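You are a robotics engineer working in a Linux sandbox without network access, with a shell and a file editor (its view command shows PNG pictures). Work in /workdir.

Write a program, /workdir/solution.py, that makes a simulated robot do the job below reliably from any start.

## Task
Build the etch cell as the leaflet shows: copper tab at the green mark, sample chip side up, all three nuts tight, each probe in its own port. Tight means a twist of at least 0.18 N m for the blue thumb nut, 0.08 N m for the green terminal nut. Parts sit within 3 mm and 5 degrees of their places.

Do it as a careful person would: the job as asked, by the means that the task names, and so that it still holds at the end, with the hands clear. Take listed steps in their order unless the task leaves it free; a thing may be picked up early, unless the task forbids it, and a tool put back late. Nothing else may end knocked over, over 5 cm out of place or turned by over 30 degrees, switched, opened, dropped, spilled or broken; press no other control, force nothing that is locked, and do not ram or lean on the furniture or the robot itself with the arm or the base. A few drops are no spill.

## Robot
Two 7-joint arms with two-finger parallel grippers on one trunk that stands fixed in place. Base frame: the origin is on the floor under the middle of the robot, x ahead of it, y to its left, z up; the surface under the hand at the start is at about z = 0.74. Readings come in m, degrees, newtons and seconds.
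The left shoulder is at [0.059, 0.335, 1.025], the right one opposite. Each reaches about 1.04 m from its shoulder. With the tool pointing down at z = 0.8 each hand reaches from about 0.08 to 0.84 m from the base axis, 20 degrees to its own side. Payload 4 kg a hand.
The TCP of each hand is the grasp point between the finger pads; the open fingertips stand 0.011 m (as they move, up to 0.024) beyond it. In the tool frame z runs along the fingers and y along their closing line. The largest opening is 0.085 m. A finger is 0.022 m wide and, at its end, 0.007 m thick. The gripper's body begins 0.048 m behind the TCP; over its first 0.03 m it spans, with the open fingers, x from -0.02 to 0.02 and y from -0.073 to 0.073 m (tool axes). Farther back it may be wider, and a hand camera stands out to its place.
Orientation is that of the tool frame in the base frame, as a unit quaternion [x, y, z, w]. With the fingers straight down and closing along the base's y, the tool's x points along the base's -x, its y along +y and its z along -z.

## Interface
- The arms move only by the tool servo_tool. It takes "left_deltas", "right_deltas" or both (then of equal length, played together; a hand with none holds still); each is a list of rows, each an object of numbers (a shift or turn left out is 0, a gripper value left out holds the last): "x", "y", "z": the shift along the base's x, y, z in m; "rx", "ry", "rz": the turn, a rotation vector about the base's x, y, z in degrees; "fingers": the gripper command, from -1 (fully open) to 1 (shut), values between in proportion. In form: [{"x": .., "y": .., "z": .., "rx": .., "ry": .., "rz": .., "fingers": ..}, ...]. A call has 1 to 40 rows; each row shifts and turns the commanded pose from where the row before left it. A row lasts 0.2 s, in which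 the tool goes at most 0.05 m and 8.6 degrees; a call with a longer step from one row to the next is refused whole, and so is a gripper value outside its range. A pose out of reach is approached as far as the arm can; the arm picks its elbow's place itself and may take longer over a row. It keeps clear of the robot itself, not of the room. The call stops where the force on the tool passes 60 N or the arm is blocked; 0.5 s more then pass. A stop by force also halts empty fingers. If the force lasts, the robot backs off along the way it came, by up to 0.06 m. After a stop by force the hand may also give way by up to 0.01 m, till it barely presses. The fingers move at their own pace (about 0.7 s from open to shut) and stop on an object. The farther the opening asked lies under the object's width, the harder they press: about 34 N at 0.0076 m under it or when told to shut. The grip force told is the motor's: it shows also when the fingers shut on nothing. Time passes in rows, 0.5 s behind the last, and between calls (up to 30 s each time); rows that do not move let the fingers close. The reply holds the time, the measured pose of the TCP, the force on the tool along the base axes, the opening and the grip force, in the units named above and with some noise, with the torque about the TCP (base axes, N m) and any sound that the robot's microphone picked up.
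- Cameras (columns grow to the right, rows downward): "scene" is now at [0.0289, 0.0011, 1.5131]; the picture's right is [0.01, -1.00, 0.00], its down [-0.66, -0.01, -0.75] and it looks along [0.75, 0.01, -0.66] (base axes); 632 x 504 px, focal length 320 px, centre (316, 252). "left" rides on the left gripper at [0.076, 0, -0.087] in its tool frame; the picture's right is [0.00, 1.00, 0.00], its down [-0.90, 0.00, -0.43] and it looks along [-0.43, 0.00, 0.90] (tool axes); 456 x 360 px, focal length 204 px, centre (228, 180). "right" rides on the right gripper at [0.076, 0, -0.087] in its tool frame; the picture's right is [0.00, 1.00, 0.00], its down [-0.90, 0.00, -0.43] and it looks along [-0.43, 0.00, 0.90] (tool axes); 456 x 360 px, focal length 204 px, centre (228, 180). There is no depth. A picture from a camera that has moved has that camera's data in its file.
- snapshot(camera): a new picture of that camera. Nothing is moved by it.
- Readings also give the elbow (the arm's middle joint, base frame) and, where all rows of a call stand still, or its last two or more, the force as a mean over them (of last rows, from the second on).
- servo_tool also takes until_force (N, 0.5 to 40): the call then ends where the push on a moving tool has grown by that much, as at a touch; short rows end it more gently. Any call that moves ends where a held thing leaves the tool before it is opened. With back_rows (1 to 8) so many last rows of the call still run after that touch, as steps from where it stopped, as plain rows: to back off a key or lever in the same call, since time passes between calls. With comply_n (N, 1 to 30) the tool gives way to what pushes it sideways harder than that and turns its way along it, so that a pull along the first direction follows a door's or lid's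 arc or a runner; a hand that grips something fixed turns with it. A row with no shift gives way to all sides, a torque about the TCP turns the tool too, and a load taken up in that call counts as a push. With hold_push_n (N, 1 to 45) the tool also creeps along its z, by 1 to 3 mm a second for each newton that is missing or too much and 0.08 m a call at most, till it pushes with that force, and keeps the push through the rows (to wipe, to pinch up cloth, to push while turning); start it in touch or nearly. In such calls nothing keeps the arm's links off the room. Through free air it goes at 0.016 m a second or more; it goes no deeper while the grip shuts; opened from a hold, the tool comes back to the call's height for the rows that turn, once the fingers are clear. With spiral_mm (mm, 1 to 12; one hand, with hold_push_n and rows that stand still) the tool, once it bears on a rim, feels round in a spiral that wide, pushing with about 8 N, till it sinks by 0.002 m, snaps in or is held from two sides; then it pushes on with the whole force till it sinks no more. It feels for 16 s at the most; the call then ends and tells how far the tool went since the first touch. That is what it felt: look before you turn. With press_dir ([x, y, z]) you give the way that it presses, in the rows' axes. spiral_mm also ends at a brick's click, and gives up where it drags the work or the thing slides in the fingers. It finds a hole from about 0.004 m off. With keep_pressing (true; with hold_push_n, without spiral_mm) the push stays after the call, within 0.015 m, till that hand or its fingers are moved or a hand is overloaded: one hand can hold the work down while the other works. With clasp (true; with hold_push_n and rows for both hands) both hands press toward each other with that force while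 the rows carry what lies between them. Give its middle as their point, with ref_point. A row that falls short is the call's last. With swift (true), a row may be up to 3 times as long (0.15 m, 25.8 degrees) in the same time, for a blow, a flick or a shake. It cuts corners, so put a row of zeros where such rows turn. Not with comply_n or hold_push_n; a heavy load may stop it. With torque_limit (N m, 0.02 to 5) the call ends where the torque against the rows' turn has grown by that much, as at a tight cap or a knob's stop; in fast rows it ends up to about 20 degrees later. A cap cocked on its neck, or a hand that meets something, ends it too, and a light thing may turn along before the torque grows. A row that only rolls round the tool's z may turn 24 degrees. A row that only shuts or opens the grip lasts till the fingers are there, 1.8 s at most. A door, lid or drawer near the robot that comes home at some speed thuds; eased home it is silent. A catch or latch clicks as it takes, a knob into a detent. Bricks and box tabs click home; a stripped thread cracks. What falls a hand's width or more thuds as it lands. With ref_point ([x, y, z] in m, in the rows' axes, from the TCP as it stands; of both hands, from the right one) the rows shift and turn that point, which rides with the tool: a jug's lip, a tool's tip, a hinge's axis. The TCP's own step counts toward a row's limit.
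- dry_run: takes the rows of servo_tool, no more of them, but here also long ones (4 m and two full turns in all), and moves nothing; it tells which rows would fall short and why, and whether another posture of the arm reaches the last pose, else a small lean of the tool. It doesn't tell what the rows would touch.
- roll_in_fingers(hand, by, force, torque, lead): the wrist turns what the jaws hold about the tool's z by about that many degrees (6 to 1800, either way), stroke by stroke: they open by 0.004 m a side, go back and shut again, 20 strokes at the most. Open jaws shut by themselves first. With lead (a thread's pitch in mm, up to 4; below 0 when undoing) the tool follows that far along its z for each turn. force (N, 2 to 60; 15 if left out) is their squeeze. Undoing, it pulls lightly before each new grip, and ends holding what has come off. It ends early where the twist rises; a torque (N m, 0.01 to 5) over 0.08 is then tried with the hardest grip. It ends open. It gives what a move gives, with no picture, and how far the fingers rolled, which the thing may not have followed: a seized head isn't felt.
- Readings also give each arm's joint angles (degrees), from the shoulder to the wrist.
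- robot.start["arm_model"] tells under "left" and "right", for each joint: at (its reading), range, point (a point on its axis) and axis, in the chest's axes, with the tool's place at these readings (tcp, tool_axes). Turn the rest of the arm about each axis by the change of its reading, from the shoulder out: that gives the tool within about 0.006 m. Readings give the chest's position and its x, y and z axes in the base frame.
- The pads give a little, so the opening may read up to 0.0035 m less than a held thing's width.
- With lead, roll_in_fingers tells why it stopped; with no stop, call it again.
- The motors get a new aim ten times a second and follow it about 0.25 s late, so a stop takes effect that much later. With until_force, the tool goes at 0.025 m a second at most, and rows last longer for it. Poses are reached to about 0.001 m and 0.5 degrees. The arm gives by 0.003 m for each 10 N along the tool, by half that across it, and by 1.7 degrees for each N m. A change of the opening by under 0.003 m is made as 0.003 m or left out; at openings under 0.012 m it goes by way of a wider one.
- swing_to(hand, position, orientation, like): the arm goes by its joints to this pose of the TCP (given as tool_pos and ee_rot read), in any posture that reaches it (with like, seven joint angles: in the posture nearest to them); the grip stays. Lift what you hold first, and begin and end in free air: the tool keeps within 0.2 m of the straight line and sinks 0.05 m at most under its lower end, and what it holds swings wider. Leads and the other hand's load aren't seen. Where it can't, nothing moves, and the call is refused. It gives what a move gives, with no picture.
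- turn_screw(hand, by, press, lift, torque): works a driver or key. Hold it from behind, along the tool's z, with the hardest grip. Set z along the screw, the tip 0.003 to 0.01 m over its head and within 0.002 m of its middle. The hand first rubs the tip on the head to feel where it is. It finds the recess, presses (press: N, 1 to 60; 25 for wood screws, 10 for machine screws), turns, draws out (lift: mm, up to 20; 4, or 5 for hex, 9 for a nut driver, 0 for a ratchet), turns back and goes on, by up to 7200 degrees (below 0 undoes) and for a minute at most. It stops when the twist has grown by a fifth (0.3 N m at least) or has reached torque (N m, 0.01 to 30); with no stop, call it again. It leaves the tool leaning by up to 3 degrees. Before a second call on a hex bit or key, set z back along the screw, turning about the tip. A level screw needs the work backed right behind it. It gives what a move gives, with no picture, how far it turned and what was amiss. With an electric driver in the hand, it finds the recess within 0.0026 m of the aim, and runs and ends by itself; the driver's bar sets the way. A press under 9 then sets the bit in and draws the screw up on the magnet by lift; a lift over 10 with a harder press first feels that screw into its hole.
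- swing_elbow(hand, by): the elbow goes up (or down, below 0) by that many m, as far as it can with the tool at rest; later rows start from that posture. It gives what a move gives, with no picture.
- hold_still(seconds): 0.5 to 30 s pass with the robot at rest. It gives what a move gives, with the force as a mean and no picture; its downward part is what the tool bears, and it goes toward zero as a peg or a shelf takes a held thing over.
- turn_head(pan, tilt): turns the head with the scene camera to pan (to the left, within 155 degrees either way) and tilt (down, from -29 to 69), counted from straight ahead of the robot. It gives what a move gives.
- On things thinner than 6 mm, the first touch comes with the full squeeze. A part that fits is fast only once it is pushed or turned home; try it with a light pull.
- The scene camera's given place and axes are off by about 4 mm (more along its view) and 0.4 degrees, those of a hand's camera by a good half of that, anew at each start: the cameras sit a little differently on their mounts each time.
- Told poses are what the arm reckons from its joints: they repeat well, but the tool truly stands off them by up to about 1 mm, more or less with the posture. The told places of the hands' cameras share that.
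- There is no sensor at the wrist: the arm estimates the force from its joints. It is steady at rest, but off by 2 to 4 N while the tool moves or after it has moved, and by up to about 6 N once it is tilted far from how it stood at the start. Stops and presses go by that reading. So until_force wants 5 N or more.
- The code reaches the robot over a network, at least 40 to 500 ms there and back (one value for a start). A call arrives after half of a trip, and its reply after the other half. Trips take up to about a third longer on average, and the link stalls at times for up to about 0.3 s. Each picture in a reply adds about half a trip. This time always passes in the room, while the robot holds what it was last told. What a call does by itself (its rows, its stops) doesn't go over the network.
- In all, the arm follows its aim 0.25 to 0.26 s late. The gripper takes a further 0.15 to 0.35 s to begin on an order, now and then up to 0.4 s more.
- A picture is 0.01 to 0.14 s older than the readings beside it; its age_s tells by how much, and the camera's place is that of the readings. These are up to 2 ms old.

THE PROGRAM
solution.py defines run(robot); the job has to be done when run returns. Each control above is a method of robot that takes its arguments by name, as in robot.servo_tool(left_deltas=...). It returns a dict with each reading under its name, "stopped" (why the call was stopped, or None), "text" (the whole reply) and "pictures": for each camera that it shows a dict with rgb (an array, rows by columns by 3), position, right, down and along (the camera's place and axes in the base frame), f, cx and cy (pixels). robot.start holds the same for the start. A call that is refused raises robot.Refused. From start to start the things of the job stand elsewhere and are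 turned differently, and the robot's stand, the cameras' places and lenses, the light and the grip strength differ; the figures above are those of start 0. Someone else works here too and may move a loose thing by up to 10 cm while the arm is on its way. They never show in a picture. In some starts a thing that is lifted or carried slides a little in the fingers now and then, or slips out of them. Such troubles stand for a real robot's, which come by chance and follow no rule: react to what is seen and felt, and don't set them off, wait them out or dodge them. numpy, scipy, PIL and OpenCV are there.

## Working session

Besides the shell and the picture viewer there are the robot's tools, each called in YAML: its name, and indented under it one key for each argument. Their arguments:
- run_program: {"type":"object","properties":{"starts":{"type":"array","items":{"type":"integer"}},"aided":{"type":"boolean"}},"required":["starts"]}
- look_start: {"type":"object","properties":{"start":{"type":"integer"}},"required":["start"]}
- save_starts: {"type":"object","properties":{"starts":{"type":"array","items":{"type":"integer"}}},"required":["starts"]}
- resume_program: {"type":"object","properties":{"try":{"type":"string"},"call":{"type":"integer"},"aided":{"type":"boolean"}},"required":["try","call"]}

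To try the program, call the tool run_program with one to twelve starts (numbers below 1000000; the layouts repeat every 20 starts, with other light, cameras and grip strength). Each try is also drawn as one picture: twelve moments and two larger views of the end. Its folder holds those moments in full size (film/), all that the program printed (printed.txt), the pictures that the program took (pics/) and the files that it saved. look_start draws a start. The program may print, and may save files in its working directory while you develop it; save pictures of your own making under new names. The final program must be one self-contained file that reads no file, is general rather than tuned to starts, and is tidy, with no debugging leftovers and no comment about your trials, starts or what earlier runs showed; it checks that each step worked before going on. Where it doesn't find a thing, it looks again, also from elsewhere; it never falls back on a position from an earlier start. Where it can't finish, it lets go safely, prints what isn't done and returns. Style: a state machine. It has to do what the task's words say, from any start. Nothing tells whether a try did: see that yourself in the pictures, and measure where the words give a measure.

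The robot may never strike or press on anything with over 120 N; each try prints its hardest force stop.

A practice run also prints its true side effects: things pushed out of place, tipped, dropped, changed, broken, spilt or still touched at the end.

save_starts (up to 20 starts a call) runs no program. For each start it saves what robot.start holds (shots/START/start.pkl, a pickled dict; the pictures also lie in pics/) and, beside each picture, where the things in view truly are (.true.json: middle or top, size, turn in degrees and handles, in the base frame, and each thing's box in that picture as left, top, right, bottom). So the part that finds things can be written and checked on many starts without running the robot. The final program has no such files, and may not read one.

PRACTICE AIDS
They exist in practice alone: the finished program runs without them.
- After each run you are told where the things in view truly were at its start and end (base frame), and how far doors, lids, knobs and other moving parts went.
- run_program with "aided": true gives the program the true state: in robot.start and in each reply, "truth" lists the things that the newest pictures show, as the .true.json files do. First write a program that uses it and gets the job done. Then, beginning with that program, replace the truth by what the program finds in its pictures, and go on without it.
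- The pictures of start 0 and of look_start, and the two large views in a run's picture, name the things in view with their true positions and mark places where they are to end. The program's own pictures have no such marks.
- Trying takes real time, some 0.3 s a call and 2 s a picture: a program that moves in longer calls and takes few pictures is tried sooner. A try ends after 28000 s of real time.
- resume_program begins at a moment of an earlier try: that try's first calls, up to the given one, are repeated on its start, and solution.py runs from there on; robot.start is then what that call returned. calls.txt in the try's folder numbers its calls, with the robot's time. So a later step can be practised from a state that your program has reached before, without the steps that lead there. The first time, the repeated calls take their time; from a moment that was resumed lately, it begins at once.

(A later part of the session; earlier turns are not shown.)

```bash
cd /workdir; cat src/e_world.py; cat dev/tail.py
```

```text
# ---------------------------------------------------------------------------------------------
# What is where
# ---------------------------------------------------------------------------------------------

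GOOD_SLAB, GOOD_ROUND = 0.72, 0.8       # the quality from which a fit is believed


def believed(kind, fit, expected=False):
    """Whether the fit is good enough; less will do where the part was expected."""
    good = 0.35 if kind is BLACK_PROBE else 0.65 if kind in PROBES else GOOD_ROUND if isinstance(kind, Round) else GOOD_SLAB
    return fit.quality > good * (0.75 if expected else 1) and carry(fit.pose, kind.hull())[:, 2].min() > TABLE_Z - 6


class World:
    def __init__(self):
        self.base, self.plate_tray, self.cell_tray = Thing(BASE), Thing(PLATE_TRAY), Thing(CELL_TRAY)
        self.parts = [Thing(step.kind) for step in STEPS]

    def things(self, but=None):
        """All things whose places are known."""
        things = [self.base, self.plate_tray, self.cell_tray, Thing(LEAFLET, self.cell_tray.pose), *self.parts]
        return [thing for thing in things if thing.pose is not None and thing is not but]

    def screens(self, but=None):
        """The things that can hide others."""
        return [thing for thing in self.things(but) if thing.kind is not LEAFLET]

    def top(self, but=None):
        return max((carry(thing.pose, thing.kind.hull())[:, 2].max() for thing in self.screens(but)), default=TABLE_Z)

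    def host(self, step):
        return next(thing for thing in (self.base, *self.parts) if thing.kind is step.host)

    def seat(self, step, like=None):
        """Where the step's part belongs; of the ways round that it may lie, the one nearest to a given pose."""
        seat = self.host(step).pose @ frame(step.seat)
        if like is None:
            return seat
        if isinstance(step.kind, Round):
            return level(seat[:3, 3], yaw_of(like))
        return max((seat @ level((0, 0, 0), turn) for turn in step.kind.turns), key=lambda pose: pose[:3, 0] @ like[:3, 0])

    def move_base(self, pose):
        for thing in self.parts:
            if thing.seated:
                thing.pose = pose @ inv(self.base.pose) @ thing.pose
        self.base.pose = pose

    # Searching pictures

    def find_base(self, views):
        """Finds the base anywhere, and tells its ends apart by the green mark."""
        fits = [fit_edges(BASE, pose, views, (10, 10, 3, 0, 0, 5)) for pose in slab_candidates(BASE, views, TABLE_Z)]
        mark = np.array(list(product(np.linspace(-15, 15, 7), (-72, -70), (20,))))
        for fit in sorted(fits, key=lambda f: -f.quality):
            for pose in (fit.pose, fit.pose @ level((0, 0, 0), 180)):
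                green = np.concatenate([GREEN.match(view.colours(carry(pose, mark))) for view in views])
                if fit.quality > 0.55 and green.sum() > max(5, 0.3 * len(green)):
                    self.move_base(pose)
                    return True
        return False

    def find_trays(self, views):
        """Finds the trays on either side of the base; their fittings stand at the far end."""
        for pose in reversed(slab_candidates(CELL_TRAY, views, TABLE_Z)):
            tray = self.plate_tray if pose[1, 3] > self.base.pose[1, 3] else self.cell_tray
            fit = fit_edges(tray.kind, pose if pose[0, 1] > 0 else pose @ level((0, 0, 0), 180), views, (10, 10, 0, 0, 0, 5))
            if fit.quality > 0.5:
                tray.pose = fit.pose

    def find_all(self, views):
        """Finds the trays and the loose parts. A probe that wasn't seen is first sought in a free slot of the rack."""
        self.find_trays(views)
        loose = [thing for thing in self.parts if not thing.seated]
        for thing in loose:
            thing.pose = None
        for thing in sorted(loose, key=lambda thing: (isinstance(thing.kind, Round), thing.kind is BLACK_PROBE)):
            self.find(thing, views)
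        for thing in loose:
            if thing.kind in PROBES and thing.pose is None:
                thing.pose = next((slot for slot in self.slots() if not self.taken(thing.kind, middle_of(thing.kind, slot))), None)

    def slots(self):
        if self.cell_tray.pose is None:
            return []
        return [self.cell_tray.pose @ frame((x, RACK.y, RACK.top - 44)) for x in RACK_X]

    def find(self, thing, views):
        """Looks for a loose part anywhere in the pictures."""
        kind, thing.pose = thing.kind, None
        if isinstance(kind, Slab):
            guesses = slab_candidates(kind, views, TABLE_Z + 12)
            fits = [self.fit(thing, guess, views) for guess in guesses]
            fits = sorted(fits, key=lambda f: -f.quality)
        else:
            in_rack = [self.fit(thing, slot, views) for slot in self.slots()
                       if kind in PROBES and not self.taken(kind, carry(slot, kind.middle * UP))]
            points = (point for z in (755, 790) for point in round_candidates(kind, views, z) if not self.taken(kind, point))
            fits = chain(sorted(in_rack, key=lambda f: -f.quality),
                         (self.fit(thing, centred_at(kind, point), views) for point in points))
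        for fit in fits:
            if believed(kind, fit) and in_workspace(fit.pose[:3, 3]) and not self.taken(kind, middle_of(kind, fit.pose)):
                thing.pose = fit.pose
                return True
        return False

    def taken(self, kind, point):
        """Whether another part of its sort is known to be at this point."""
        return any(isinstance(other.kind, type(kind)) and norm(middle_of(other.kind, other.pose) - point) < 11
                   for other in self.parts if other.pose is not None)

    def fit(self, thing, guess, views):
        """Fits a loose part that is within a centimetre of the guess."""
        kind, others = thing.kind, self.screens(but=thing)
        if isinstance(kind, Slab):
            fit = fit_edges(kind, guess, views, (10, 10, 8, 4, 4, 5), others=[t for t in others if t.kind is BODY])
        else:
            point = middle_of(kind, guess)
            views = nearest_views(views, point)
            if not views:
                return Fit(guess, 0.0)
            if kind in PROBES and any(norm(carry(slot, kind.middle * UP) - point) < 8 for slot in self.slots()):
                return fit_round(kind, at_height(level(point), self.slots()[0][2, 3]), views, (3, 3, 0, 0, 0, 0), others=others)
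            fit = fit_any_way_up(kind, point, views, others)
        return Fit(self.rested(kind, fit.pose), fit.quality)

    @staticmethod
    def rested(kind, pose):
        """The pose, set level on the table, a tray's floor or its rails if it is all but there."""
        axis = pose[:3, 2]
        for way, slack in ((UP, 1.5), (-UP, 8), (heading(bearing(axis)), 8)):
            turn = turn_onto(axis, way)
            if norm(turn) < slack:
                pose = turned(pose, turn, middle_of(kind, pose))
                lowest = carry(pose, kind.hull())[:, 2].min()
                gap = min((TABLE_Z + floor - lowest for floor in (0, TRAY_FLOOR, RAIL_TOP)), key=abs)
                return raised(pose, gap) if abs(gap) < 3 else pose
        return pose

    # Following the cell

    def sight_cell(self, view, carried=()):
        """Measures the base anew, with what is on it; returns whether it was seen."""
        guess, others = at_height(self.base.pose, TABLE_Z), [*self.screens(but=self.base), *carried]
        fit = max((fit_edges(BASE, guess, [view], (3, 3, 0.3, 0, 0, 1), spans, others) for spans in (NARROW, WIDE)),
                  key=lambda fit: fit.quality)
        if believed(BASE, fit):
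            self.move_base(fit.pose)
        return believed(BASE, fit)

    def sight_host(self, step, view, carried):
        """Measures where the part that guides this step lies within its play."""
        host = self.host(step)
        if host is not self.base:
            fit = fit_edges(host.kind, host.pose, [view], (0.4, 0.4, 0, 0, 0, 0.3), NARROW,
                            [*self.screens(but=host), *carried])
            if believed(host.kind, fit):
                host.pose = fit.pose

    def sight_seated(self, step, thing, views):
        """Whether the part is seen in the step's seat. If so, it takes on the seat's axes, whichever way round it lies."""
        kind, seat, others = thing.kind, self.seat(step), self.screens(but=thing)
        if isinstance(kind, Slab):
            fit = fit_edges(kind, seat, views, (1, 1, 3, 1, 2, 1), others=[t for t in others if t.kind in PROBES])
        else:
            fit = fit_edges(kind, seat, views, (1, 1, 3, 3, 3, 0), (4, *NARROW), others)
        if not believed(kind, fit, expected=True) or norm((fit.pose - seat)[:3, 3]) > 3 or tilt_of(fit.pose) > 5:
            return False
        thing.pose, thing.seated = at_height(level(fit.pose[:3, 3], yaw_of(fit.pose)), seat[2, 3]), True
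        return True


def middle_of(kind, pose):
    return carry(pose, (kind.middle if isinstance(kind, Round) else kind.height / 2) * UP)


# ======================================= DEV ONLY ============================================
import os as _os, pickle as _pk, json as _js, time as _tm, traceback as _tb, sys as _sys, io as _io
_CFG = _js.load(open('/workdir/dev/cfg.json'))
_LOG = None
_N = [0]; _LAST = ['left']
def _P(*a):
    print(*a, file=_LOG, flush=True)
def _ps(T):
    return 'None' if T is None else '[%.1f %.1f %.1f y%.1f t%.1f]' % (*T[:3, 3], yaw_of(T), tilt_of(T))
def _d(a, b):
    d = inv(a) @ b
    return '(%.2f %.2f %.2f | %.1f %.1f %.1f)' % (*d[:3, 3], *turn_between(np.eye(4), d))
_print = print
def print(*a, **k):
    if 'file' in k: return _print(*a, **k)
    _P('PRINT', *a)
    _print('#%d' % _N[0], *a)

_call = Link.call
def _logged_call(self, control, **kw):
    t = _tm.time()
    try:
        r = _call(self, control, **kw)
    except Trouble as e:
        _P('  REFUSED', control, e); raise
    if control != 'dry_run' or _CFG.get('count_dry', True): _N[0] += 1
    h = kw.get('hand') or kw.get('camera') or ('left' if 'left_deltas' in kw else 'right')
    R = self.readings
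    if control == 'snapshot':
        p = dict(r['pictures'][h]); cv2.imwrite('views/%03d.png' % _N[0], p.pop('rgb')[..., ::-1])
        _pk.dump((p, 1000 * np.array(R[h + '_tool_pos']) - _HE.get(h, 0) * UP, h, 1000 * R[h + '_opening']), open('views/%03d.pkl' % _N[0], 'wb'))
    elif control == 'hold_still' and kw['seconds'] == 0.5:
        h = _LAST[0]; _P('  #%d hold %s F %s' % (_N[0], np.round(np.array(R[h + '_tool_pos']) * 1000, 1).tolist(), R.get(h + '_mean force')))
    elif control == 'dry_run':
        _P('  #%d dry %s' % (_N[0], r['text'][:200]))
    else:
        rows = kw.get(h + '_deltas', []); _LAST[0] = h
        extra = {k: v for k, v in kw.items() if 'deltas' not in k and k not in ('hand', 'position', 'orientation', 'like')}
        _P('  #%d t%.0f %s %s n%d %s pos %s F %s open %.1f gf %.0f j %s %s' % (_N[0], R['time_s'], control[:5], h[0], len(rows), extra or '', np.round(np.array(R[h + '_tool_pos']) * 1000, 1).tolist(), R[h + '_contact_force'], 1000 * R[h + '_opening'], R[h + '_grasp_force'], [int(v) for v in R[h + '_joint angles']], 'STOP ' + r['stopped'][:110] if r['stopped'] else '') + (' yaw %.0f tq %s' % (yaw_of(frame(turn=Rotation.from_quat(R[h + '_ee_rot']).as_rotvec(degrees=True)) @ DOWN), R[h + '_wrist_torque'][2]) if 'torque_limit' in kw or control == 'roll_in_fingers' else ''))
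        known = ('time_s', 'left', 'right', 'chest', 'head', 'stopped')
        rest = [l for l in r['text'].split('\n') if not l.startswith(known)]
        if rest: _P('     ', ' | '.join(rest)[:400])
    return r
Link.call = _logged_call

_look = Hand.look
def _logged_look(self):
    _HE[self.name] = self.height_error
    v = _look(self); v.n = _N[0]; v.opening = self.opening
    _META[v.n] = (self.name, v.opening)
    return v
Hand.look = _logged_look
_META = {}; _FITS = []; _HE = {}
_DEPTH = [0]
def _wrap_fit(f, name):
    def g(kind, guess, views, *a, **k):
        _DEPTH[0] += 1
        try: fit = f(kind, guess, views, *a, **k)
        finally: _DEPTH[0] -= 1
        if not _DEPTH[0]:
            ns = [v.n for v in views]
            G = guess if np.ndim(guess) == 2 else centred_at(kind, guess)
            _P('    %s %s %s q%.2f %s d%s' % (name, kind.name, ns, fit.quality, _ps(fit.pose), _d(G, fit.pose)))
            _FITS.append((name, kind.name, ns, G, fit.pose, fit.quality))
        return fit
    return g
fit_edges = _wrap_fit(fit_edges, 'edge'); fit_round = _wrap_fit(fit_round, 'round'); fit_any_way_up = _wrap_fit(fit_any_way_up, 'any')
_cal = calibrate
def calibrate(views, base):
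    f = _cal(views, base); _P('    calibrate', np.round(views[0].mount, 2), _ps(f.pose), 'q%.2f' % f.quality); return f

if _CFG.get('troubles'): MOST_TROUBLES = _CFG['troubles']
if _CFG.get('lenient'):
    _check = Job.check
    def _lenient(self):
        try: return _check(self)
        except Trouble as e:
            if 'not seen in its seat' not in str(e): raise
            print('LENIENT', self.step.kind.name, e)
            self.thing.pose, self.thing.seated = self.world.seat(self.step), True; self.done[self.step] = self.thing
            return State.NEXT_STEP
    Job.check = _lenient
_KINDS = {k.name: k for k in [BASE, PLATE_TRAY, CELL_TRAY, LEAFLET] + [s.kind for s in STEPS]}
class _Pickler(_pk.Pickler):
    def persistent_id(self, o):
        if isinstance(o, (Slab, Round)): return ('kind', o.name)
        if isinstance(o, Step): return ('step', STEPS.index(o))
        if isinstance(o, State): return ('state', o.name)
        if isinstance(o, Link): return ('link',)
        if isinstance(o, type) and o in (Job, Hand, World, Thing, Plan, Target): return ('cls', o.__name__)
        if isinstance(o, View): return ('view', o.n, o.mount)
def _save(job, name):
    with open(name, 'wb') as f: _Pickler(f).dump(job)
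def _view(folder, n, mount):
    p, tcp, name, opening = _pk.load(open('%s/views/%03d.pkl' % (folder, n), 'rb'))
    p['rgb'] = cv2.imread('%s/views/%03d.png' % (folder, n))[..., ::-1]
    v = View(p, tcp, mount, opening); v.n = n
    return v
def _load(name, link):
    class U(_pk.Unpickler):
        def persistent_load(self, i):
            if i[0] == 'view':
                try: return _view(_os.path.dirname(_os.path.dirname(name)), i[1], i[2])
                except Exception: return None
            return {'kind': lambda: _KINDS[i[1]], 'step': lambda: STEPS[i[1]], 'state': lambda: State[i[1]], 'link': lambda: link, 'cls': lambda: globals()[i[1]]}[i[0]]()
    job = U(open(name, 'rb')).load()
    job.views = [v for v in job.views if v is not None]
    return job

def run(robot):
    global _LOG
    _LOG = open('log.txt', 'w'); _os.makedirs('states', exist_ok=True); _os.makedirs('views', exist_ok=True)
    t0 = _tm.time(); _prev = None
    if _CFG.get('resume'):
        link = Link(robot); job = _load(_CFG['resume'], link)
        link.readings = {**_pk.load(open(_CFG['resume'] + '.r', 'rb')), **link.readings}
        _N[0] = int(_os.path.basename(_CFG['resume']).split('_')[0])
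    else:
        job = Job(robot)
    if _CFG.get('patch'): globals()['job'] = job; exec(open(_CFG['patch']).read(), globals())
    try:
        while job.state is not State.DONE:
            name = 'states/%04d_%s' % (_N[0], job.state.name)
            _save(job, name); _pk.dump({k: v for k, v in job.link.readings.items() if k not in ('pictures', 'truth')}, open(name + '.r', 'wb'))
            _pk.dump(dict(meta=_META, fits=_FITS, mounts={h.name: h.mount for h in job.hands}), open('meta.pkl', 'wb'))
            _P('== %s %s call %d real %.0f' % (job.state.name, job.step.kind.name, _N[0], _tm.time() - t0))
            if job.state is State.PICK:
                p = job.plan; _P('    plan', p.hand.name, 'seat' if job.to_seat else 'spot', 'grip', _d(np.eye(4) @ DOWN, p.grip), 'take', _ps(p.start @ p.grip @ DOWN), 'leave', _ps(p.goal @ p.grip @ DOWN))
            if job.state is State.NEXT_STEP and _prev is State.SURVEY:
                for t in job.world.things(): _P('    found', t.kind.name, _ps(t.pose))
                miss = [t.kind.name for t in job.world.parts if t.pose is None]
                if miss: _print('not found in survey', miss)
            if _CFG.get('stop') and job.state.name == _CFG['stop'][0] and len(job.done) >= _CFG['stop'][1]: break
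            _prev = job.state; job.state = job.advance()
    except Exception:
        _P(_tb.format_exc()); _print(_tb.format_exc()[-700:])
    _pk.dump(dict(meta=_META, fits=_FITS, mounts={h.name: h.mount for h in job.hands}), open('meta.pkl', 'wb'))
    _print('steps done', len(job.done), 'calls', _N[0], 'real %.0f' % (_tm.time() - t0), 'cpu %.0f' % _tm.process_time(), 'MB', __import__('resource').getrusage(0).ru_maxrss // 1024)
```

```bash
cd /workdir; cat src/f_job.py
```

```text
# ---------------------------------------------------------------------------------------------
# The job
# ---------------------------------------------------------------------------------------------

class State(Enum):
    SURVEY = auto()
    NEXT_STEP = auto()
    LOCATE = auto()
    SEARCH = auto()
    CHOOSE = auto()
    PICK = auto()
    SET_DOWN = auto()
    ALIGN = auto()
    INSERT = auto()
    TIGHTEN = auto()
    CHECK = auto()
    INSPECT = auto()
    RECOVER = auto()
    FINISH = auto()
    DONE = auto()


SURVEY_PLACES = ((540, 40), (640, 190), (540, 330), (640, 450))     # for the left hand; mirrored for the right
SURVEY_ROLLS = (90, 170, 240, 40)       # each new sweep looks from another side
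MOST_TROUBLES = 10                      # in one step


class Job:
    def __init__(self, robot):
        self.link = Link(robot)
        self.hands = [Hand(self.link, name) for name in ("left", "right")]
        self.hand = self.hands[0]
        self.world = World()
        self.state = State.SURVEY
        self.done = {}          # the part that each finished step has put in place
        self.step = STEPS[0]
        self.thing = None       # the part of the current step
        self.views = []         # the current hand's newest pictures of it
        self.plan = None
        self.to_seat = False    # whether the plan takes the part to its seat, not just to a better place
        self.held = None        # the part's pose in the tool's frame
        self.outdated = True    # whether the whole table has to be looked at anew
        self.troubles, self.detours = Counter(), Counter()      # for each step
        self.misses = self.sweeps = 0

    def run(self):
        while self.state is not State.DONE:
            self.state = self.advance()

    def advance(self):
        try:
            return getattr(self, self.state.name.lower())()
        except Trouble as trouble:
            self.troubles[self.step] += 1
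            print(f"{self.step.kind.name}: {trouble}")
            return State.RECOVER if self.troubles[self.step] < MOST_TROUBLES else State.FINISH

    # Helpers for moving and looking

    def use(self, hand):
        """Makes this the working hand, with the other one out of its way."""
        if hand is not self.hand:
            self.rise()
            self.views = []
        self.hand = hand
        for other in self.hands:
            if other is not hand:
                other.park()

    def clear_height(self):
        """The height of the TCP at which the hand, with what it holds, passes over everything."""
        if self.held is None:
            return self.world.top() + 45
        return self.world.top(but=self.thing) + 15 + max(30, carry(self.held, self.thing.kind.hull())[:, 2].max())

    def rise(self):
        if self.hand.pose[2, 3] < self.clear_height() - 3:
            self.hand.move(at_height(self.hand.pose, self.clear_height()))

    def look_from(self, pose):
        self.hand.travel(pose, self.clear_height(), step=45.0 if self.held is None else 28.0)
        return self.hand.look()

    def look_at(self, point, distance):
        """Two pictures of the point from different sides."""
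        over = at_height(level(point), max(point[2] + distance, self.clear_height()))[:3, 3]
        poses = [self.hand.upright(over, roll + 25 * ((self.troubles[self.step] + 1) % 3 - 1)) @ frame((10, 0, 0)) for roll in (165, 85)]
        self.rise()
        self.hand.set_fingers(WIDEST)
        self.views = [self.look_from(pose) for pose in poses]

    def sweep(self, hand):
        """Pictures of the hand's half of the table."""
        self.use(hand)
        hand.set_fingers(WIDEST)
        roll = SURVEY_ROLLS[self.sweeps % len(SURVEY_ROLLS)]
        return [self.look_from(hand.upright(np.array((x, hand.side * y, 950.0)), roll)) for x, y in SURVEY_PLACES]

    def calibrate_hand(self):
        hand, base = self.hand, self.world.base.pose
        fit = calibrate([self.look_from(hand.upright(base[:3, 3] + 160 * UP, roll)) for roll in (30, 100, 170, 240)], base)
        if fit.quality < 0.7:
            hand.mount[:] = 0
            raise Trouble(f"the {hand.name} camera could not be calibrated")
        hand.height_error, hand.calibrated = fit.pose[2, 3] - TABLE_Z, True
        self.world.move_base(at_height(fit.pose, TABLE_Z))

    def sight_cell(self, view):
        if not self.world.sight_cell(view, self.carried(view)):
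            self.outdated = True
            raise Trouble("the base is not where it was")

    # Helpers for the held part

    def carried(self, view):
        """What the hand held in this view."""
        return [] if self.held is None else [Thing(self.thing.kind, view.tool @ self.held)]

    def measure_held(self, view):
        """Measures how the part sits in the fingers; returns how far its farthest point has slid."""
        kind, before = self.thing.kind, view.tool @ self.held
        if not self.hand.holds(kind.width):
            raise Trouble("it is no longer in the fingers")
        pads = view.tool @ frame((fingertip(kind.width) - grip_band(kind)[1]) * UP)
        fit = fit_edges(kind, before, [view], (4, 0.4, 3, 0.5, 4, 0.4) if isinstance(kind, Slab) else
                        (3, 0.2, 0, 0, 3 * (kind in PROBES), 0), axes=pads)
        if isinstance(kind, Round) and norm((fit.pose - before)[:3, 3]) > 1.5:
            # One picture hardly tells a round part's depth, so that is only left free once it has slid.
            fit = fit_edges(kind, before, [view], (3, 0.2, 2, 0, 4, 0), axes=pads)
        if not believed(kind, fit, expected=True):
            raise Trouble("it does not sit in the fingers as it should")
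        self.held = inv(view.tool) @ fit.pose
        return norm(carry(fit.pose, kind.hull()) - carry(before, kind.hull()), axis=1).max()

    def release(self):
        if self.held is not None:
            self.thing.pose, self.held = self.hand.pose @ self.held, None
        self.hand.set_fingers(self.thing.kind.width + 2 * FINGER_GAP)
        self.hand.feel(raised(self.hand.pose, 12), 4)

    def over_seat(self, height):
        """The tool's pose that has the held part at this height over its seat."""
        goal = self.world.seat(self.step, like=self.plan.goal)
        if self.step.thread:
            tool = goal @ self.plan.grip
            return shifted(tool, goal[:3, 3] + height * UP - (tool @ self.held)[:3, 3])
        return raised(goal, height) @ inv(self.held)

    def height_over_seat(self):
        return (self.hand.pose @ self.held - self.world.seat(self.step))[2, 3]

    def missed(self):
        """Backs off the guide. A flat round part may have tipped unseen, so it is put back and taken anew."""
        self.misses += 1
        self.hand.feel(at_height(self.hand.pose, self.over_seat(self.step.entry + 10)[2, 3]), 3, force=25)
        if self.misses > 2 or self.thing.kind in (CHIP, RING, *NUTS):
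            raise Trouble("it does not go in")
        return State.ALIGN

    def seated(self, step, thing, views):
        """Whether the pictures show the part in this step's seat; if so, the step is done."""
        if not self.world.sight_seated(step, thing, views):
            return False
        self.done[step] = thing
        return True

    # Helpers for planning

    def seat_target(self):
        step = self.step
        seat = raised(self.world.seat(step, like=self.thing.pose), step.drop)
        return Target(spun(seat) if isinstance(step.kind, Round) else [seat], step.entry - step.drop, step.lowest_tips,
                      along_axis=step.thread is not None)

    def spot_targets(self):
        """Ways to set the part down in front of the base, the most useful first."""
        kind = self.thing.kind
        spot = free_spot(self.world.base.pose, self.world.things(but=self.thing), 110 if isinstance(kind, Slab) else 60)
        upright = level((*spot, TABLE_Z), yaw_of(self.world.base.pose))
        if isinstance(kind, Slab):
            return [Target([upright @ level((0, 0, 0), turn + side * off) for turn in kind.turns for side in (-1, 1)])
                    for off in (0, 45, 90)]
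        lying = centred_at(kind, np.array((*spot, TABLE_Z + kind.width / 2)), (0, 90, 0))
        return [Target(spun(upright))] * (kind not in PROBES) + [Target([
            turned(lying, way * UP, middle_of(kind, lying)) @ level((0, 0, 0), over)
            for way in (60, 90, 120, 240, 270, 300) for over in (0, 180)])]

    def plan_move(self):
        """The best way to the part's seat or, failing that, to a better place to take it from."""
        thing, world = self.thing, self.world
        direct = [self.seat_target()] if tilt_of(thing.pose) < 8 or thing.kind in (*PROBES, COPPER) else []
        for target in direct + self.spot_targets():
            for hand in sorted(self.hands, key=lambda hand: hand is not self.hand):
                for plan in islice(plan_moves(thing, target, [hand], world.things(but=thing)), 12):
                    take, leave = plan.start @ plan.grip, plan.goal @ plan.grip
                    if hand.can_follow([take, raised(take, LIFT), raised(leave, target.entry + 15), leave]):
                        return plan, target in direct
        raise Trouble("no way was found to take it")

    def count_detour(self):
        self.plan = None
        self.detours[self.step] += 1
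        if self.detours[self.step] > 8:
            raise Trouble("it does not get any nearer to its seat")

    # States

    def survey(self):
        """Finds the things of the job, and calibrates both cameras on the base."""
        world, views = self.world, []
        if self.thing is None:
            for hand in self.hands:
                hand.park()
        for hand in self.hands:
            views += self.sweep(hand)
            found = world.find_base(views)
            if found and not hand.calibrated:
                self.calibrate_hand()
        self.sweeps += 1
        if not found:
            raise Trouble("the base was not seen")
        for hand in self.hands:
            if not hand.calibrated:
                self.use(hand)
                self.calibrate_hand()
        world.find_all(views)
        self.outdated = False
        return State.NEXT_STEP

    def next_step(self):
        step = next((step for step in STEPS if step not in self.done), None)
        if step is None:
            return State.INSPECT
        self.step, seat = step, self.world.seat(step)
        loose = [thing for thing in self.world.parts if thing.kind is step.kind and not thing.seated]
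        self.thing = min(loose, key=lambda thing: np.inf if thing.pose is None else apart(thing.pose, seat))
        self.plan = None
        return State.LOCATE

    def locate(self):
        """Looks at the part from two sides, close by."""
        thing, world = self.thing, self.world
        if thing.pose is None:
            return State.SEARCH
        point, seat = middle_of(thing.kind, thing.pose), world.seat(self.step)
        self.use(self.plan.hand if self.plan else min(self.hands, key=lambda hand: (
            max(norm((point - hand.shoulder)[:2]), 690), norm(seat[:3, 3] - hand.shoulder))))
        self.look_at(point, 125 if isinstance(thing.kind, Slab) else 100)
        if apart(thing.pose, seat) < 8:
            self.sight_cell(self.views[-1])
            if not self.step.thread and self.seated(self.step, thing, self.views):
                return State.NEXT_STEP
        fit = world.fit(thing, thing.pose, self.views)
        if not believed(thing.kind, fit):
            return State.SEARCH
        thing.pose = fit.pose
        if self.step.thread and apart(thing.pose, world.seat(self.step)) < 3 and tilt_of(thing.pose) < 8:
            return State.TIGHTEN
        return State.CHOOSE

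    def search(self):
        """Looks for the part in the newest pictures, then all over the table."""
        print(f"{self.step.kind.name}: looking for it")
        self.count_detour()
        if self.views and self.world.find(self.thing, self.views):
            return State.LOCATE
        views = []
        self.sweeps += 1
        for hand in sorted(self.hands, key=lambda hand: hand is not self.hand):
            views += self.sweep(hand)
            if self.world.find(self.thing, views):
                return State.LOCATE
        raise Trouble("it is nowhere to be seen")

    def choose(self):
        self.plan, self.to_seat = self.plan_move()
        self.thing.pose = self.plan.start
        return State.PICK if self.plan.hand is self.hand else State.LOCATE

    def pick(self):
        hand, thing, kind, grip = self.hand, self.thing, self.thing.kind, self.plan.grip
        hand.set_fingers(kind.width + 2 * FINGER_GAP)
        view = self.look_from(raised(thing.pose @ grip, 32))
        if isinstance(kind, Slab):
            fit = fit_edges(kind, thing.pose, [view], (3, 3, 0, 0, 0, 2))
        else:
            fit = fit_round(kind, thing.pose, [view], (3, 3, 0, 0, 0, 0), others=self.world.screens(but=thing))
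        if not believed(kind, fit, expected=True) or apart(fit.pose, thing.pose) > 4:
            raise Trouble("it is no longer where it was seen")
        thing.pose = self.plan.start = between(fit.pose, thing.pose, 0.5)
        goal = thing.pose @ grip
        if not (hand.feel(raised(goal, 5), 4) and hand.feel(goal, 1.5)) and hand.pose[2, 3] > goal[2, 3] + 1.5:
            raise Trouble("the fingers met something on the way down")
        hand.set_fingers(0)
        if not hand.holds(kind.width):
            raise Trouble("the fingers did not get hold of it")
        # The fingers centre the part and turn it square to their pads.
        off = inv(goal) @ hand.pose
        self.held = inv(grip @ frame((off[0, 3], 0, off[2, 3]), (0, turn_between(np.eye(4), off)[1], 0)))
        hand.move(raised(hand.pose, LIFT), step=14)
        self.measure_held(hand.look())
        self.misses = 0
        return State.ALIGN if self.to_seat else State.SET_DOWN

    def set_down(self):
        self.measure_held(self.look_from(raised(self.plan.goal, 25) @ inv(self.held)))
        if not self.lower(self.plan.goal):
            raise Trouble("something is in the way where it was to be set down")
        self.release()
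        self.count_detour()
        return State.LOCATE

    def lower(self, place):
        """Lowers the held part to a place; returns whether it all but got there."""
        goal = place @ inv(self.held)
        if self.hand.feel(raised(goal, 5), 3):
            self.hand.feel(goal, 1)
        return self.hand.pose[2, 3] < goal[2, 3] + 6

    def align(self):
        """Brings the part just over its guide, measuring both in the same pictures."""
        hand, step = self.hand, self.step
        goal = self.over_seat(step.entry + 8)
        view = self.look_from(at_height(goal, max(goal[2, 3], self.clear_height())))
        self.measure_held(view)
        self.sight_cell(view)
        self.world.sight_host(step, view, self.carried(view))
        for height in (6, 4.5, 3, 2):
            if not hand.feel(self.over_seat(step.entry + height), 4):
                raise Trouble("it met something over its seat")
            view = hand.look()
            self.measure_held(view)
            self.world.sight_cell(view, self.carried(view))
            self.world.sight_host(step, view, self.carried(view))
            points = carry(self.held, step.kind.hull())
            errors = carry(view.tool, points) - carry(self.over_seat(step.entry + height), points)
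            if norm(errors[:, :2], axis=1).max() < step.play:
                break
        return State.INSERT

    def insert(self):
        """Feeds the part onto its guide, looks whether it has caught on it, and lowers it to its seat."""
        hand, step = self.hand, self.step
        end = step.thread.length if step.thread else step.drop
        first = max(step.entry - 7, end)
        hand.feel(self.over_seat(first), 1.2)
        slid = self.measure_held(hand.look())
        if self.height_over_seat() > first + 2 or slid > (2.5 if isinstance(step.kind, Slab) else 1.0):
            return self.missed()
        if first < end + 4 or hand.feel(self.over_seat(end + 3), 3, force=9):
            hand.feel(self.over_seat(end - 2 * bool(step.thread)), 1)
        if self.height_over_seat() > end + 2:
            return self.missed()
        if step.thread:
            return State.TIGHTEN
        self.release()
        return State.CHECK

    def tighten(self):
        """Screws the nut down till the twist is reached, and again till it turns no further."""
        hand, thing, thread = self.hand, self.thing, self.step.thread
        if self.held is None:
            self.reach_round_nut()
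        thing.pose, self.held = hand.pose @ self.held, None
        lowest = raised(hand.pose, (self.world.seat(self.step) - thing.pose)[2, 3])
        back, forth = (self.roll_room(lowest, way) for way in (1, -1))
        cramped = back + forth < 360
        start = turned(hand.pose, cramped * back * UP, lowest[:3, 3])
        turned_by, free = 0.0, cramped
        while turned_by < 360 * (thread.length / thread.pitch + 2.5):
            here = at_height(start, max(start[2, 3] - thread.pitch * turned_by / 360, lowest[2, 3]))
            # Beside the cell's body the hand has room for short strokes only.
            if free and hand.stroke(here, back + forth, thing.kind.width, thread):
                turned_by += back + forth
                continue
            hand.set_fingers(thing.kind.width + 2 * FINGER_GAP)
            hand.move(here)
            rolled, tight = hand.screw(back + forth if cramped else 720, thread)
            turned_by += max(rolled, 20)
            if tight and rolled < 15:
                self.release()
                return State.CHECK
            free = cramped and not tight
        raise Trouble("it does not get tight")

    def roll_room(self, tool, way):
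        """How far the hand, with the nut in its seat, can roll one way (1 is counterclockwise); 180 if all round."""
        things, width = self.world.things(but=self.thing), self.thing.kind.width
        return next((angle - 1 for angle in range(1, 181)
                     if hand_room(things, turned(tool, way * angle * UP, tool[:3, 3]), width) < 1.5), 180)

    def reach_round_nut(self):
        """Brings the open fingers round a nut that is already on its stud."""
        thing = self.thing
        thing.pose = at_height(self.world.seat(self.step), thing.pose[2, 3])
        plans = plan_moves(thing, self.seat_target(), self.hands, self.world.things(but=thing))
        self.plan = next(plans, None)
        if self.plan is None:
            raise Trouble("no way was found to take it")
        self.use(self.plan.hand)
        self.hand.set_fingers(thing.kind.width + 2 * FINGER_GAP)
        goal = at_height(self.plan.goal, thing.pose[2, 3]) @ self.plan.grip
        self.sight_cell(self.look_from(at_height(goal, self.clear_height())))
        if not self.hand.feel(at_height(self.world.seat(self.step, like=self.plan.goal), thing.pose[2, 3]) @ self.plan.grip, 3):
            raise Trouble("the fingers met something on the way down")
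        self.held = inv(self.plan.grip)

    def check(self):
        """Looks whether the part is in its seat."""
        self.look_at(middle_of(self.step.kind, self.world.seat(self.step)), 100)
        self.world.sight_cell(self.views[-1])
        if not self.seated(self.step, self.thing, self.views):
            raise Trouble("it is not seen in its seat")
        return State.NEXT_STEP

    def inspect(self):
        """Looks over the finished cell; a lid or a probe that is no longer in its seat is put there again."""
        self.look_at(self.world.seat(STEPS[-1])[:3, 3] + 50 * UP, 100)
        self.sight_cell(self.views[-1])
        for step, thing in list(self.done.items()):
            if step.kind in (LID, *PROBES) and not self.seated(step, thing, self.views):
                thing.seated = False
                del self.done[step]
                raise Trouble(f"the {step.kind.name} is no longer in its seat")
        return State.FINISH

    def empty_hand(self):
        """Puts back what the hand holds where it was taken from, and gets the hand clear."""
        hand = self.hand
        if self.held is not None and hand.holds(self.thing.kind.width):
            goal = self.plan.start @ inv(self.held)
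            hand.travel(at_height(goal, max(goal[2, 3] + LIFT, self.clear_height())), self.clear_height(), step=28.0)
            self.lower(self.plan.start)
        elif self.held is not None:
            self.thing.pose, self.held = at_height(hand.pose @ self.held, TABLE_Z + TRAY_FLOOR), None
        if self.thing is not None and hand.pose[2, 3] < self.clear_height() - 3 or self.held is not None:
            self.release()
        self.rise()

    def recover(self):
        """Starts the step afresh; after repeated trouble, with a new look at the whole table."""
        self.empty_hand()
        return State.SURVEY if self.outdated or self.troubles[self.step] % 3 == 0 else State.NEXT_STEP

    def finish(self):
        """Leaves the hands empty and clear, and tells what isn't done."""
        for action in (self.empty_hand, *(hand.park for hand in self.hands)):
            try:
                action()
            except Trouble as trouble:
                print(f"While getting clear: {trouble}")
        missing = [step.kind.name for step in STEPS if step not in self.done]
        print(f"Not done: {', '.join(missing)}." if missing else "The etch cell is built.")
        return State.DONE


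def run(robot):
    Job(robot).run()
```

```bash
cd /workdir/dev; cat lg.sh crop.py show.py core.py mock.py res.sh build.sh; ls ../runs | tail -12; ls ../runs/018_start21 | head -20
```

```text
#!/bin/bash
# lg.sh RUN from_call to_call : part of the log
f=$(ls -d /workdir/runs/$1* | head -1)/log.txt
awk -v a=$2 -v b=${3:-99999} '{ if (match($0,/^  #[0-9]+/)) n=substr($1,2)+0; if (n>=a && n<=b) print }' $f | grep -v " hold " | sed "s/{'until_force': \([0-9]*\)[.0]*}/u\1/; s/servo //; s/, /,/g; s/ j \[[^]]*\]//; s/the force on the tool changed by as much as was asked.*/force/" | cut -c1-${4:-170}
# crop.py BATCH cols half scale start:n[:kindprefix][n]... : crops round the fitted part; magenta = model, yellow = traced edges; 'n' suffix = bare
from core import *
B=sys.argv[1]; half=int(sys.argv[3]); sc=float(sys.argv[4]); ims=[]; lab=[]
for a in sys.argv[5:]:
    bare=a.endswith('!'); p=a.rstrip('!').split(':'); run='%s_start%s'%(B,p[0]); n=int(p[1]); M=meta(run); v=getview(run,n,M)
    fs=[f for f in M['fits'] if n in f[2] and (f[1].startswith(p[2]) if len(p)>2 else f[1]!='base')]
    if fs and len(p)==2: fs=[f for f in fs if f[1]==fs[0][1]]
    if fs: k=KINDS[fs[-1][1]]; P=fs[-1][4]; c=v.project(middle_of(k,P)); q=fs[-1][5]
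    else: k=None; c=v.project(carry(v.tool,(0,0,28))); q=0
    e=k and not bare and (slab_edges if isinstance(k,Slab) else round_edges)(k,P,v,2)
    v.rgb=np.float32(v.raw); im=overlay(v,[(k,P)] if e else [],sc)
    if e:
        for u in (e.pixels+.5)*sc-.5: cv2.circle(im,tuple(np.int32(np.round(u))),1,(255,255,0),-1)
    h=int(half*sc); im=cv2.copyMakeBorder(im,h,h,h,h,0); x,y=np.int32(np.clip(c,0,(455,359))*sc)
    ims.append(im[y:y+2*h,x:x+2*h]); lab.append('%s q%.2f'%(a,q))
sheet(ims,int(sys.argv[2]),'/workdir/pics/a.png',1,True,lab)
# show.py RUN cols scale n[,crop]... : views with the last fits drawn (rotated 180); crop 'c' = centre half
from core import *
run=sys.argv[1]; run=int(run) if run.isdigit() else run; M=meta(run); ims=[]; sc=float(sys.argv[3])
for a in sys.argv[4:]:
    n=int(a.rstrip('cn')); v=getview(run,n,M); last={}
    for name,k,ns,G,P,q in M['fits']:
        if n in ns and (q>.3 or k not in last): last[k]=P
    v.rgb=np.float32(v.raw)
    if 'c' in a:
        im=overlay(v,[] if 'n' in a else [(KINDS[k],P) for k,P in last.items()],2*sc); h,w=im.shape[:2]; im=im[h//6:h//6+h//2,w//4:w*3//4]
    else: im=overlay(v,[] if 'n' in a else [(KINDS[k],P) for k,P in last.items()],sc)
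    ims.append(im)
sheet(ims,int(sys.argv[2]),'/workdir/pics/a.png',1,True,sys.argv[4:])
import os,glob
os.environ['OMP_NUM_THREADS']='1'
exec(compile(''.join(open(f).read() for f in sorted(glob.glob('/workdir/src/*.py'))),'/workdir/dev/cell_all.py','exec'))
open('/workdir/dev/cell_all.py','w').write(''.join(open(f).read() for f in sorted(glob.glob('/workdir/src/*.py'))))
import pickle,json,time
from lib import sheet,load
np.set_printoptions(precision=2,suppress=True,linewidth=200)
def overlay(view,items,sc=2):
    im=cv2.resize(view.rgb,None,fx=sc,fy=sc,interpolation=cv2.INTER_CUBIC).clip(0,255).astype(np.uint8).copy()
    for kind,pose in items:
        if pose is None: continue
        P=edge_samples(kind)[0] if isinstance(kind,Slab) else kind.hull()
        for u in (view.project(carry(pose,P))+.5)*sc-.5:
            if 0<=u[0]<im.shape[1]-1 and 0<=u[1]<im.shape[0]-1: im[int(round(u[1])),int(round(u[0]))]=(255,0,255)
    return im
def ps(T): return 'None' if T is None else '[%.1f %.1f %.1f yaw %.1f tilt %.1f]'%(*T[:3,3],yaw_of(T),tilt_of(T))

import sys
def rundir(n): return sorted(glob.glob('/workdir/runs/%03d_*'%n))[0] if isinstance(n,int) else glob.glob('/workdir/runs/'+n+'*')[0]
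def meta(run): return pickle.load(open(rundir(run)+'/meta.pkl','rb'))
def getview(run,n,M=None):
    d=rundir(run); p,tcp,name,opening=pickle.load(open('%s/views/%03d.pkl'%(d,n),'rb'))
    p['rgb']=cv2.imread('%s/views/%03d.png'%(d,n))[...,::-1]
    v=View(p,tcp,(M or meta(run))['mounts'][name],opening); v.n=n; v.raw=p['rgb']; return v
KINDS={k.name:k for k in [BASE,PLATE_TRAY,CELL_TRAY,LEAFLET]+[s.kind for s in STEPS]}
import os,glob,sys,json,time
os.environ['OMP_NUM_THREADS']='1'
import __main__
src=''.join(open(f).read() for f in sorted(glob.glob('/workdir/src/*.py')))+open('/workdir/dev/tail.py').read()
open('/workdir/dev/cell_all.py','w').write(src)
G=__main__.__dict__
exec(compile(src,'/workdir/dev/cell_all.py','exec'),G)
G['_LOG']=open('/dev/null','w')
import pickle,numpy as np
np.set_printoptions(precision=2,suppress=True,linewidth=200)
def loadjob(path):
    path=[f for f in glob.glob('/workdir/runs/'+path) if not f.endswith('.r')][0]
    class R: start=pickle.load(open(path+'.r','rb'))
    link=G['Link'](R); job=G['_load'](path,link)
    G['Hand'].can_follow=lambda s,p:True
    return job
G['loadjob']=loadjob
#!/bin/bash
# res.sh RUN STATEFILE ['extra json'] : build for resuming
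cd /workdir; d=$(ls -d runs/$1* | head -1); f=$(ls $d/states/$2* | grep -v '\.r$' | tail -1); echo $f
dev/build.sh dev "{\"resume\":\"/workdir/$f\"${3:+,$3}}"
#!/bin/bash
# build.sh dev '{"stop":["NEXT_STEP",0]}' | build.sh final
cd /workdir
if [ "$1" = dev ]; then cat src/*.py dev/tail.py > solution.py; echo "${2:-{\}}" > dev/cfg.json; else cat src/*.py > solution.py; fi
python3 -m py_compile solution.py && rm -rf __pycache__
014_start2
015_start2
016_start2
017_start2
018_start20
018_start21
018_start22
018_start23
018_start25
018_start26
018_start35
018_start39
calls.txt
film
film.png
log.txt
meta.pkl
pics
printed.txt
solution.py
states
views
```

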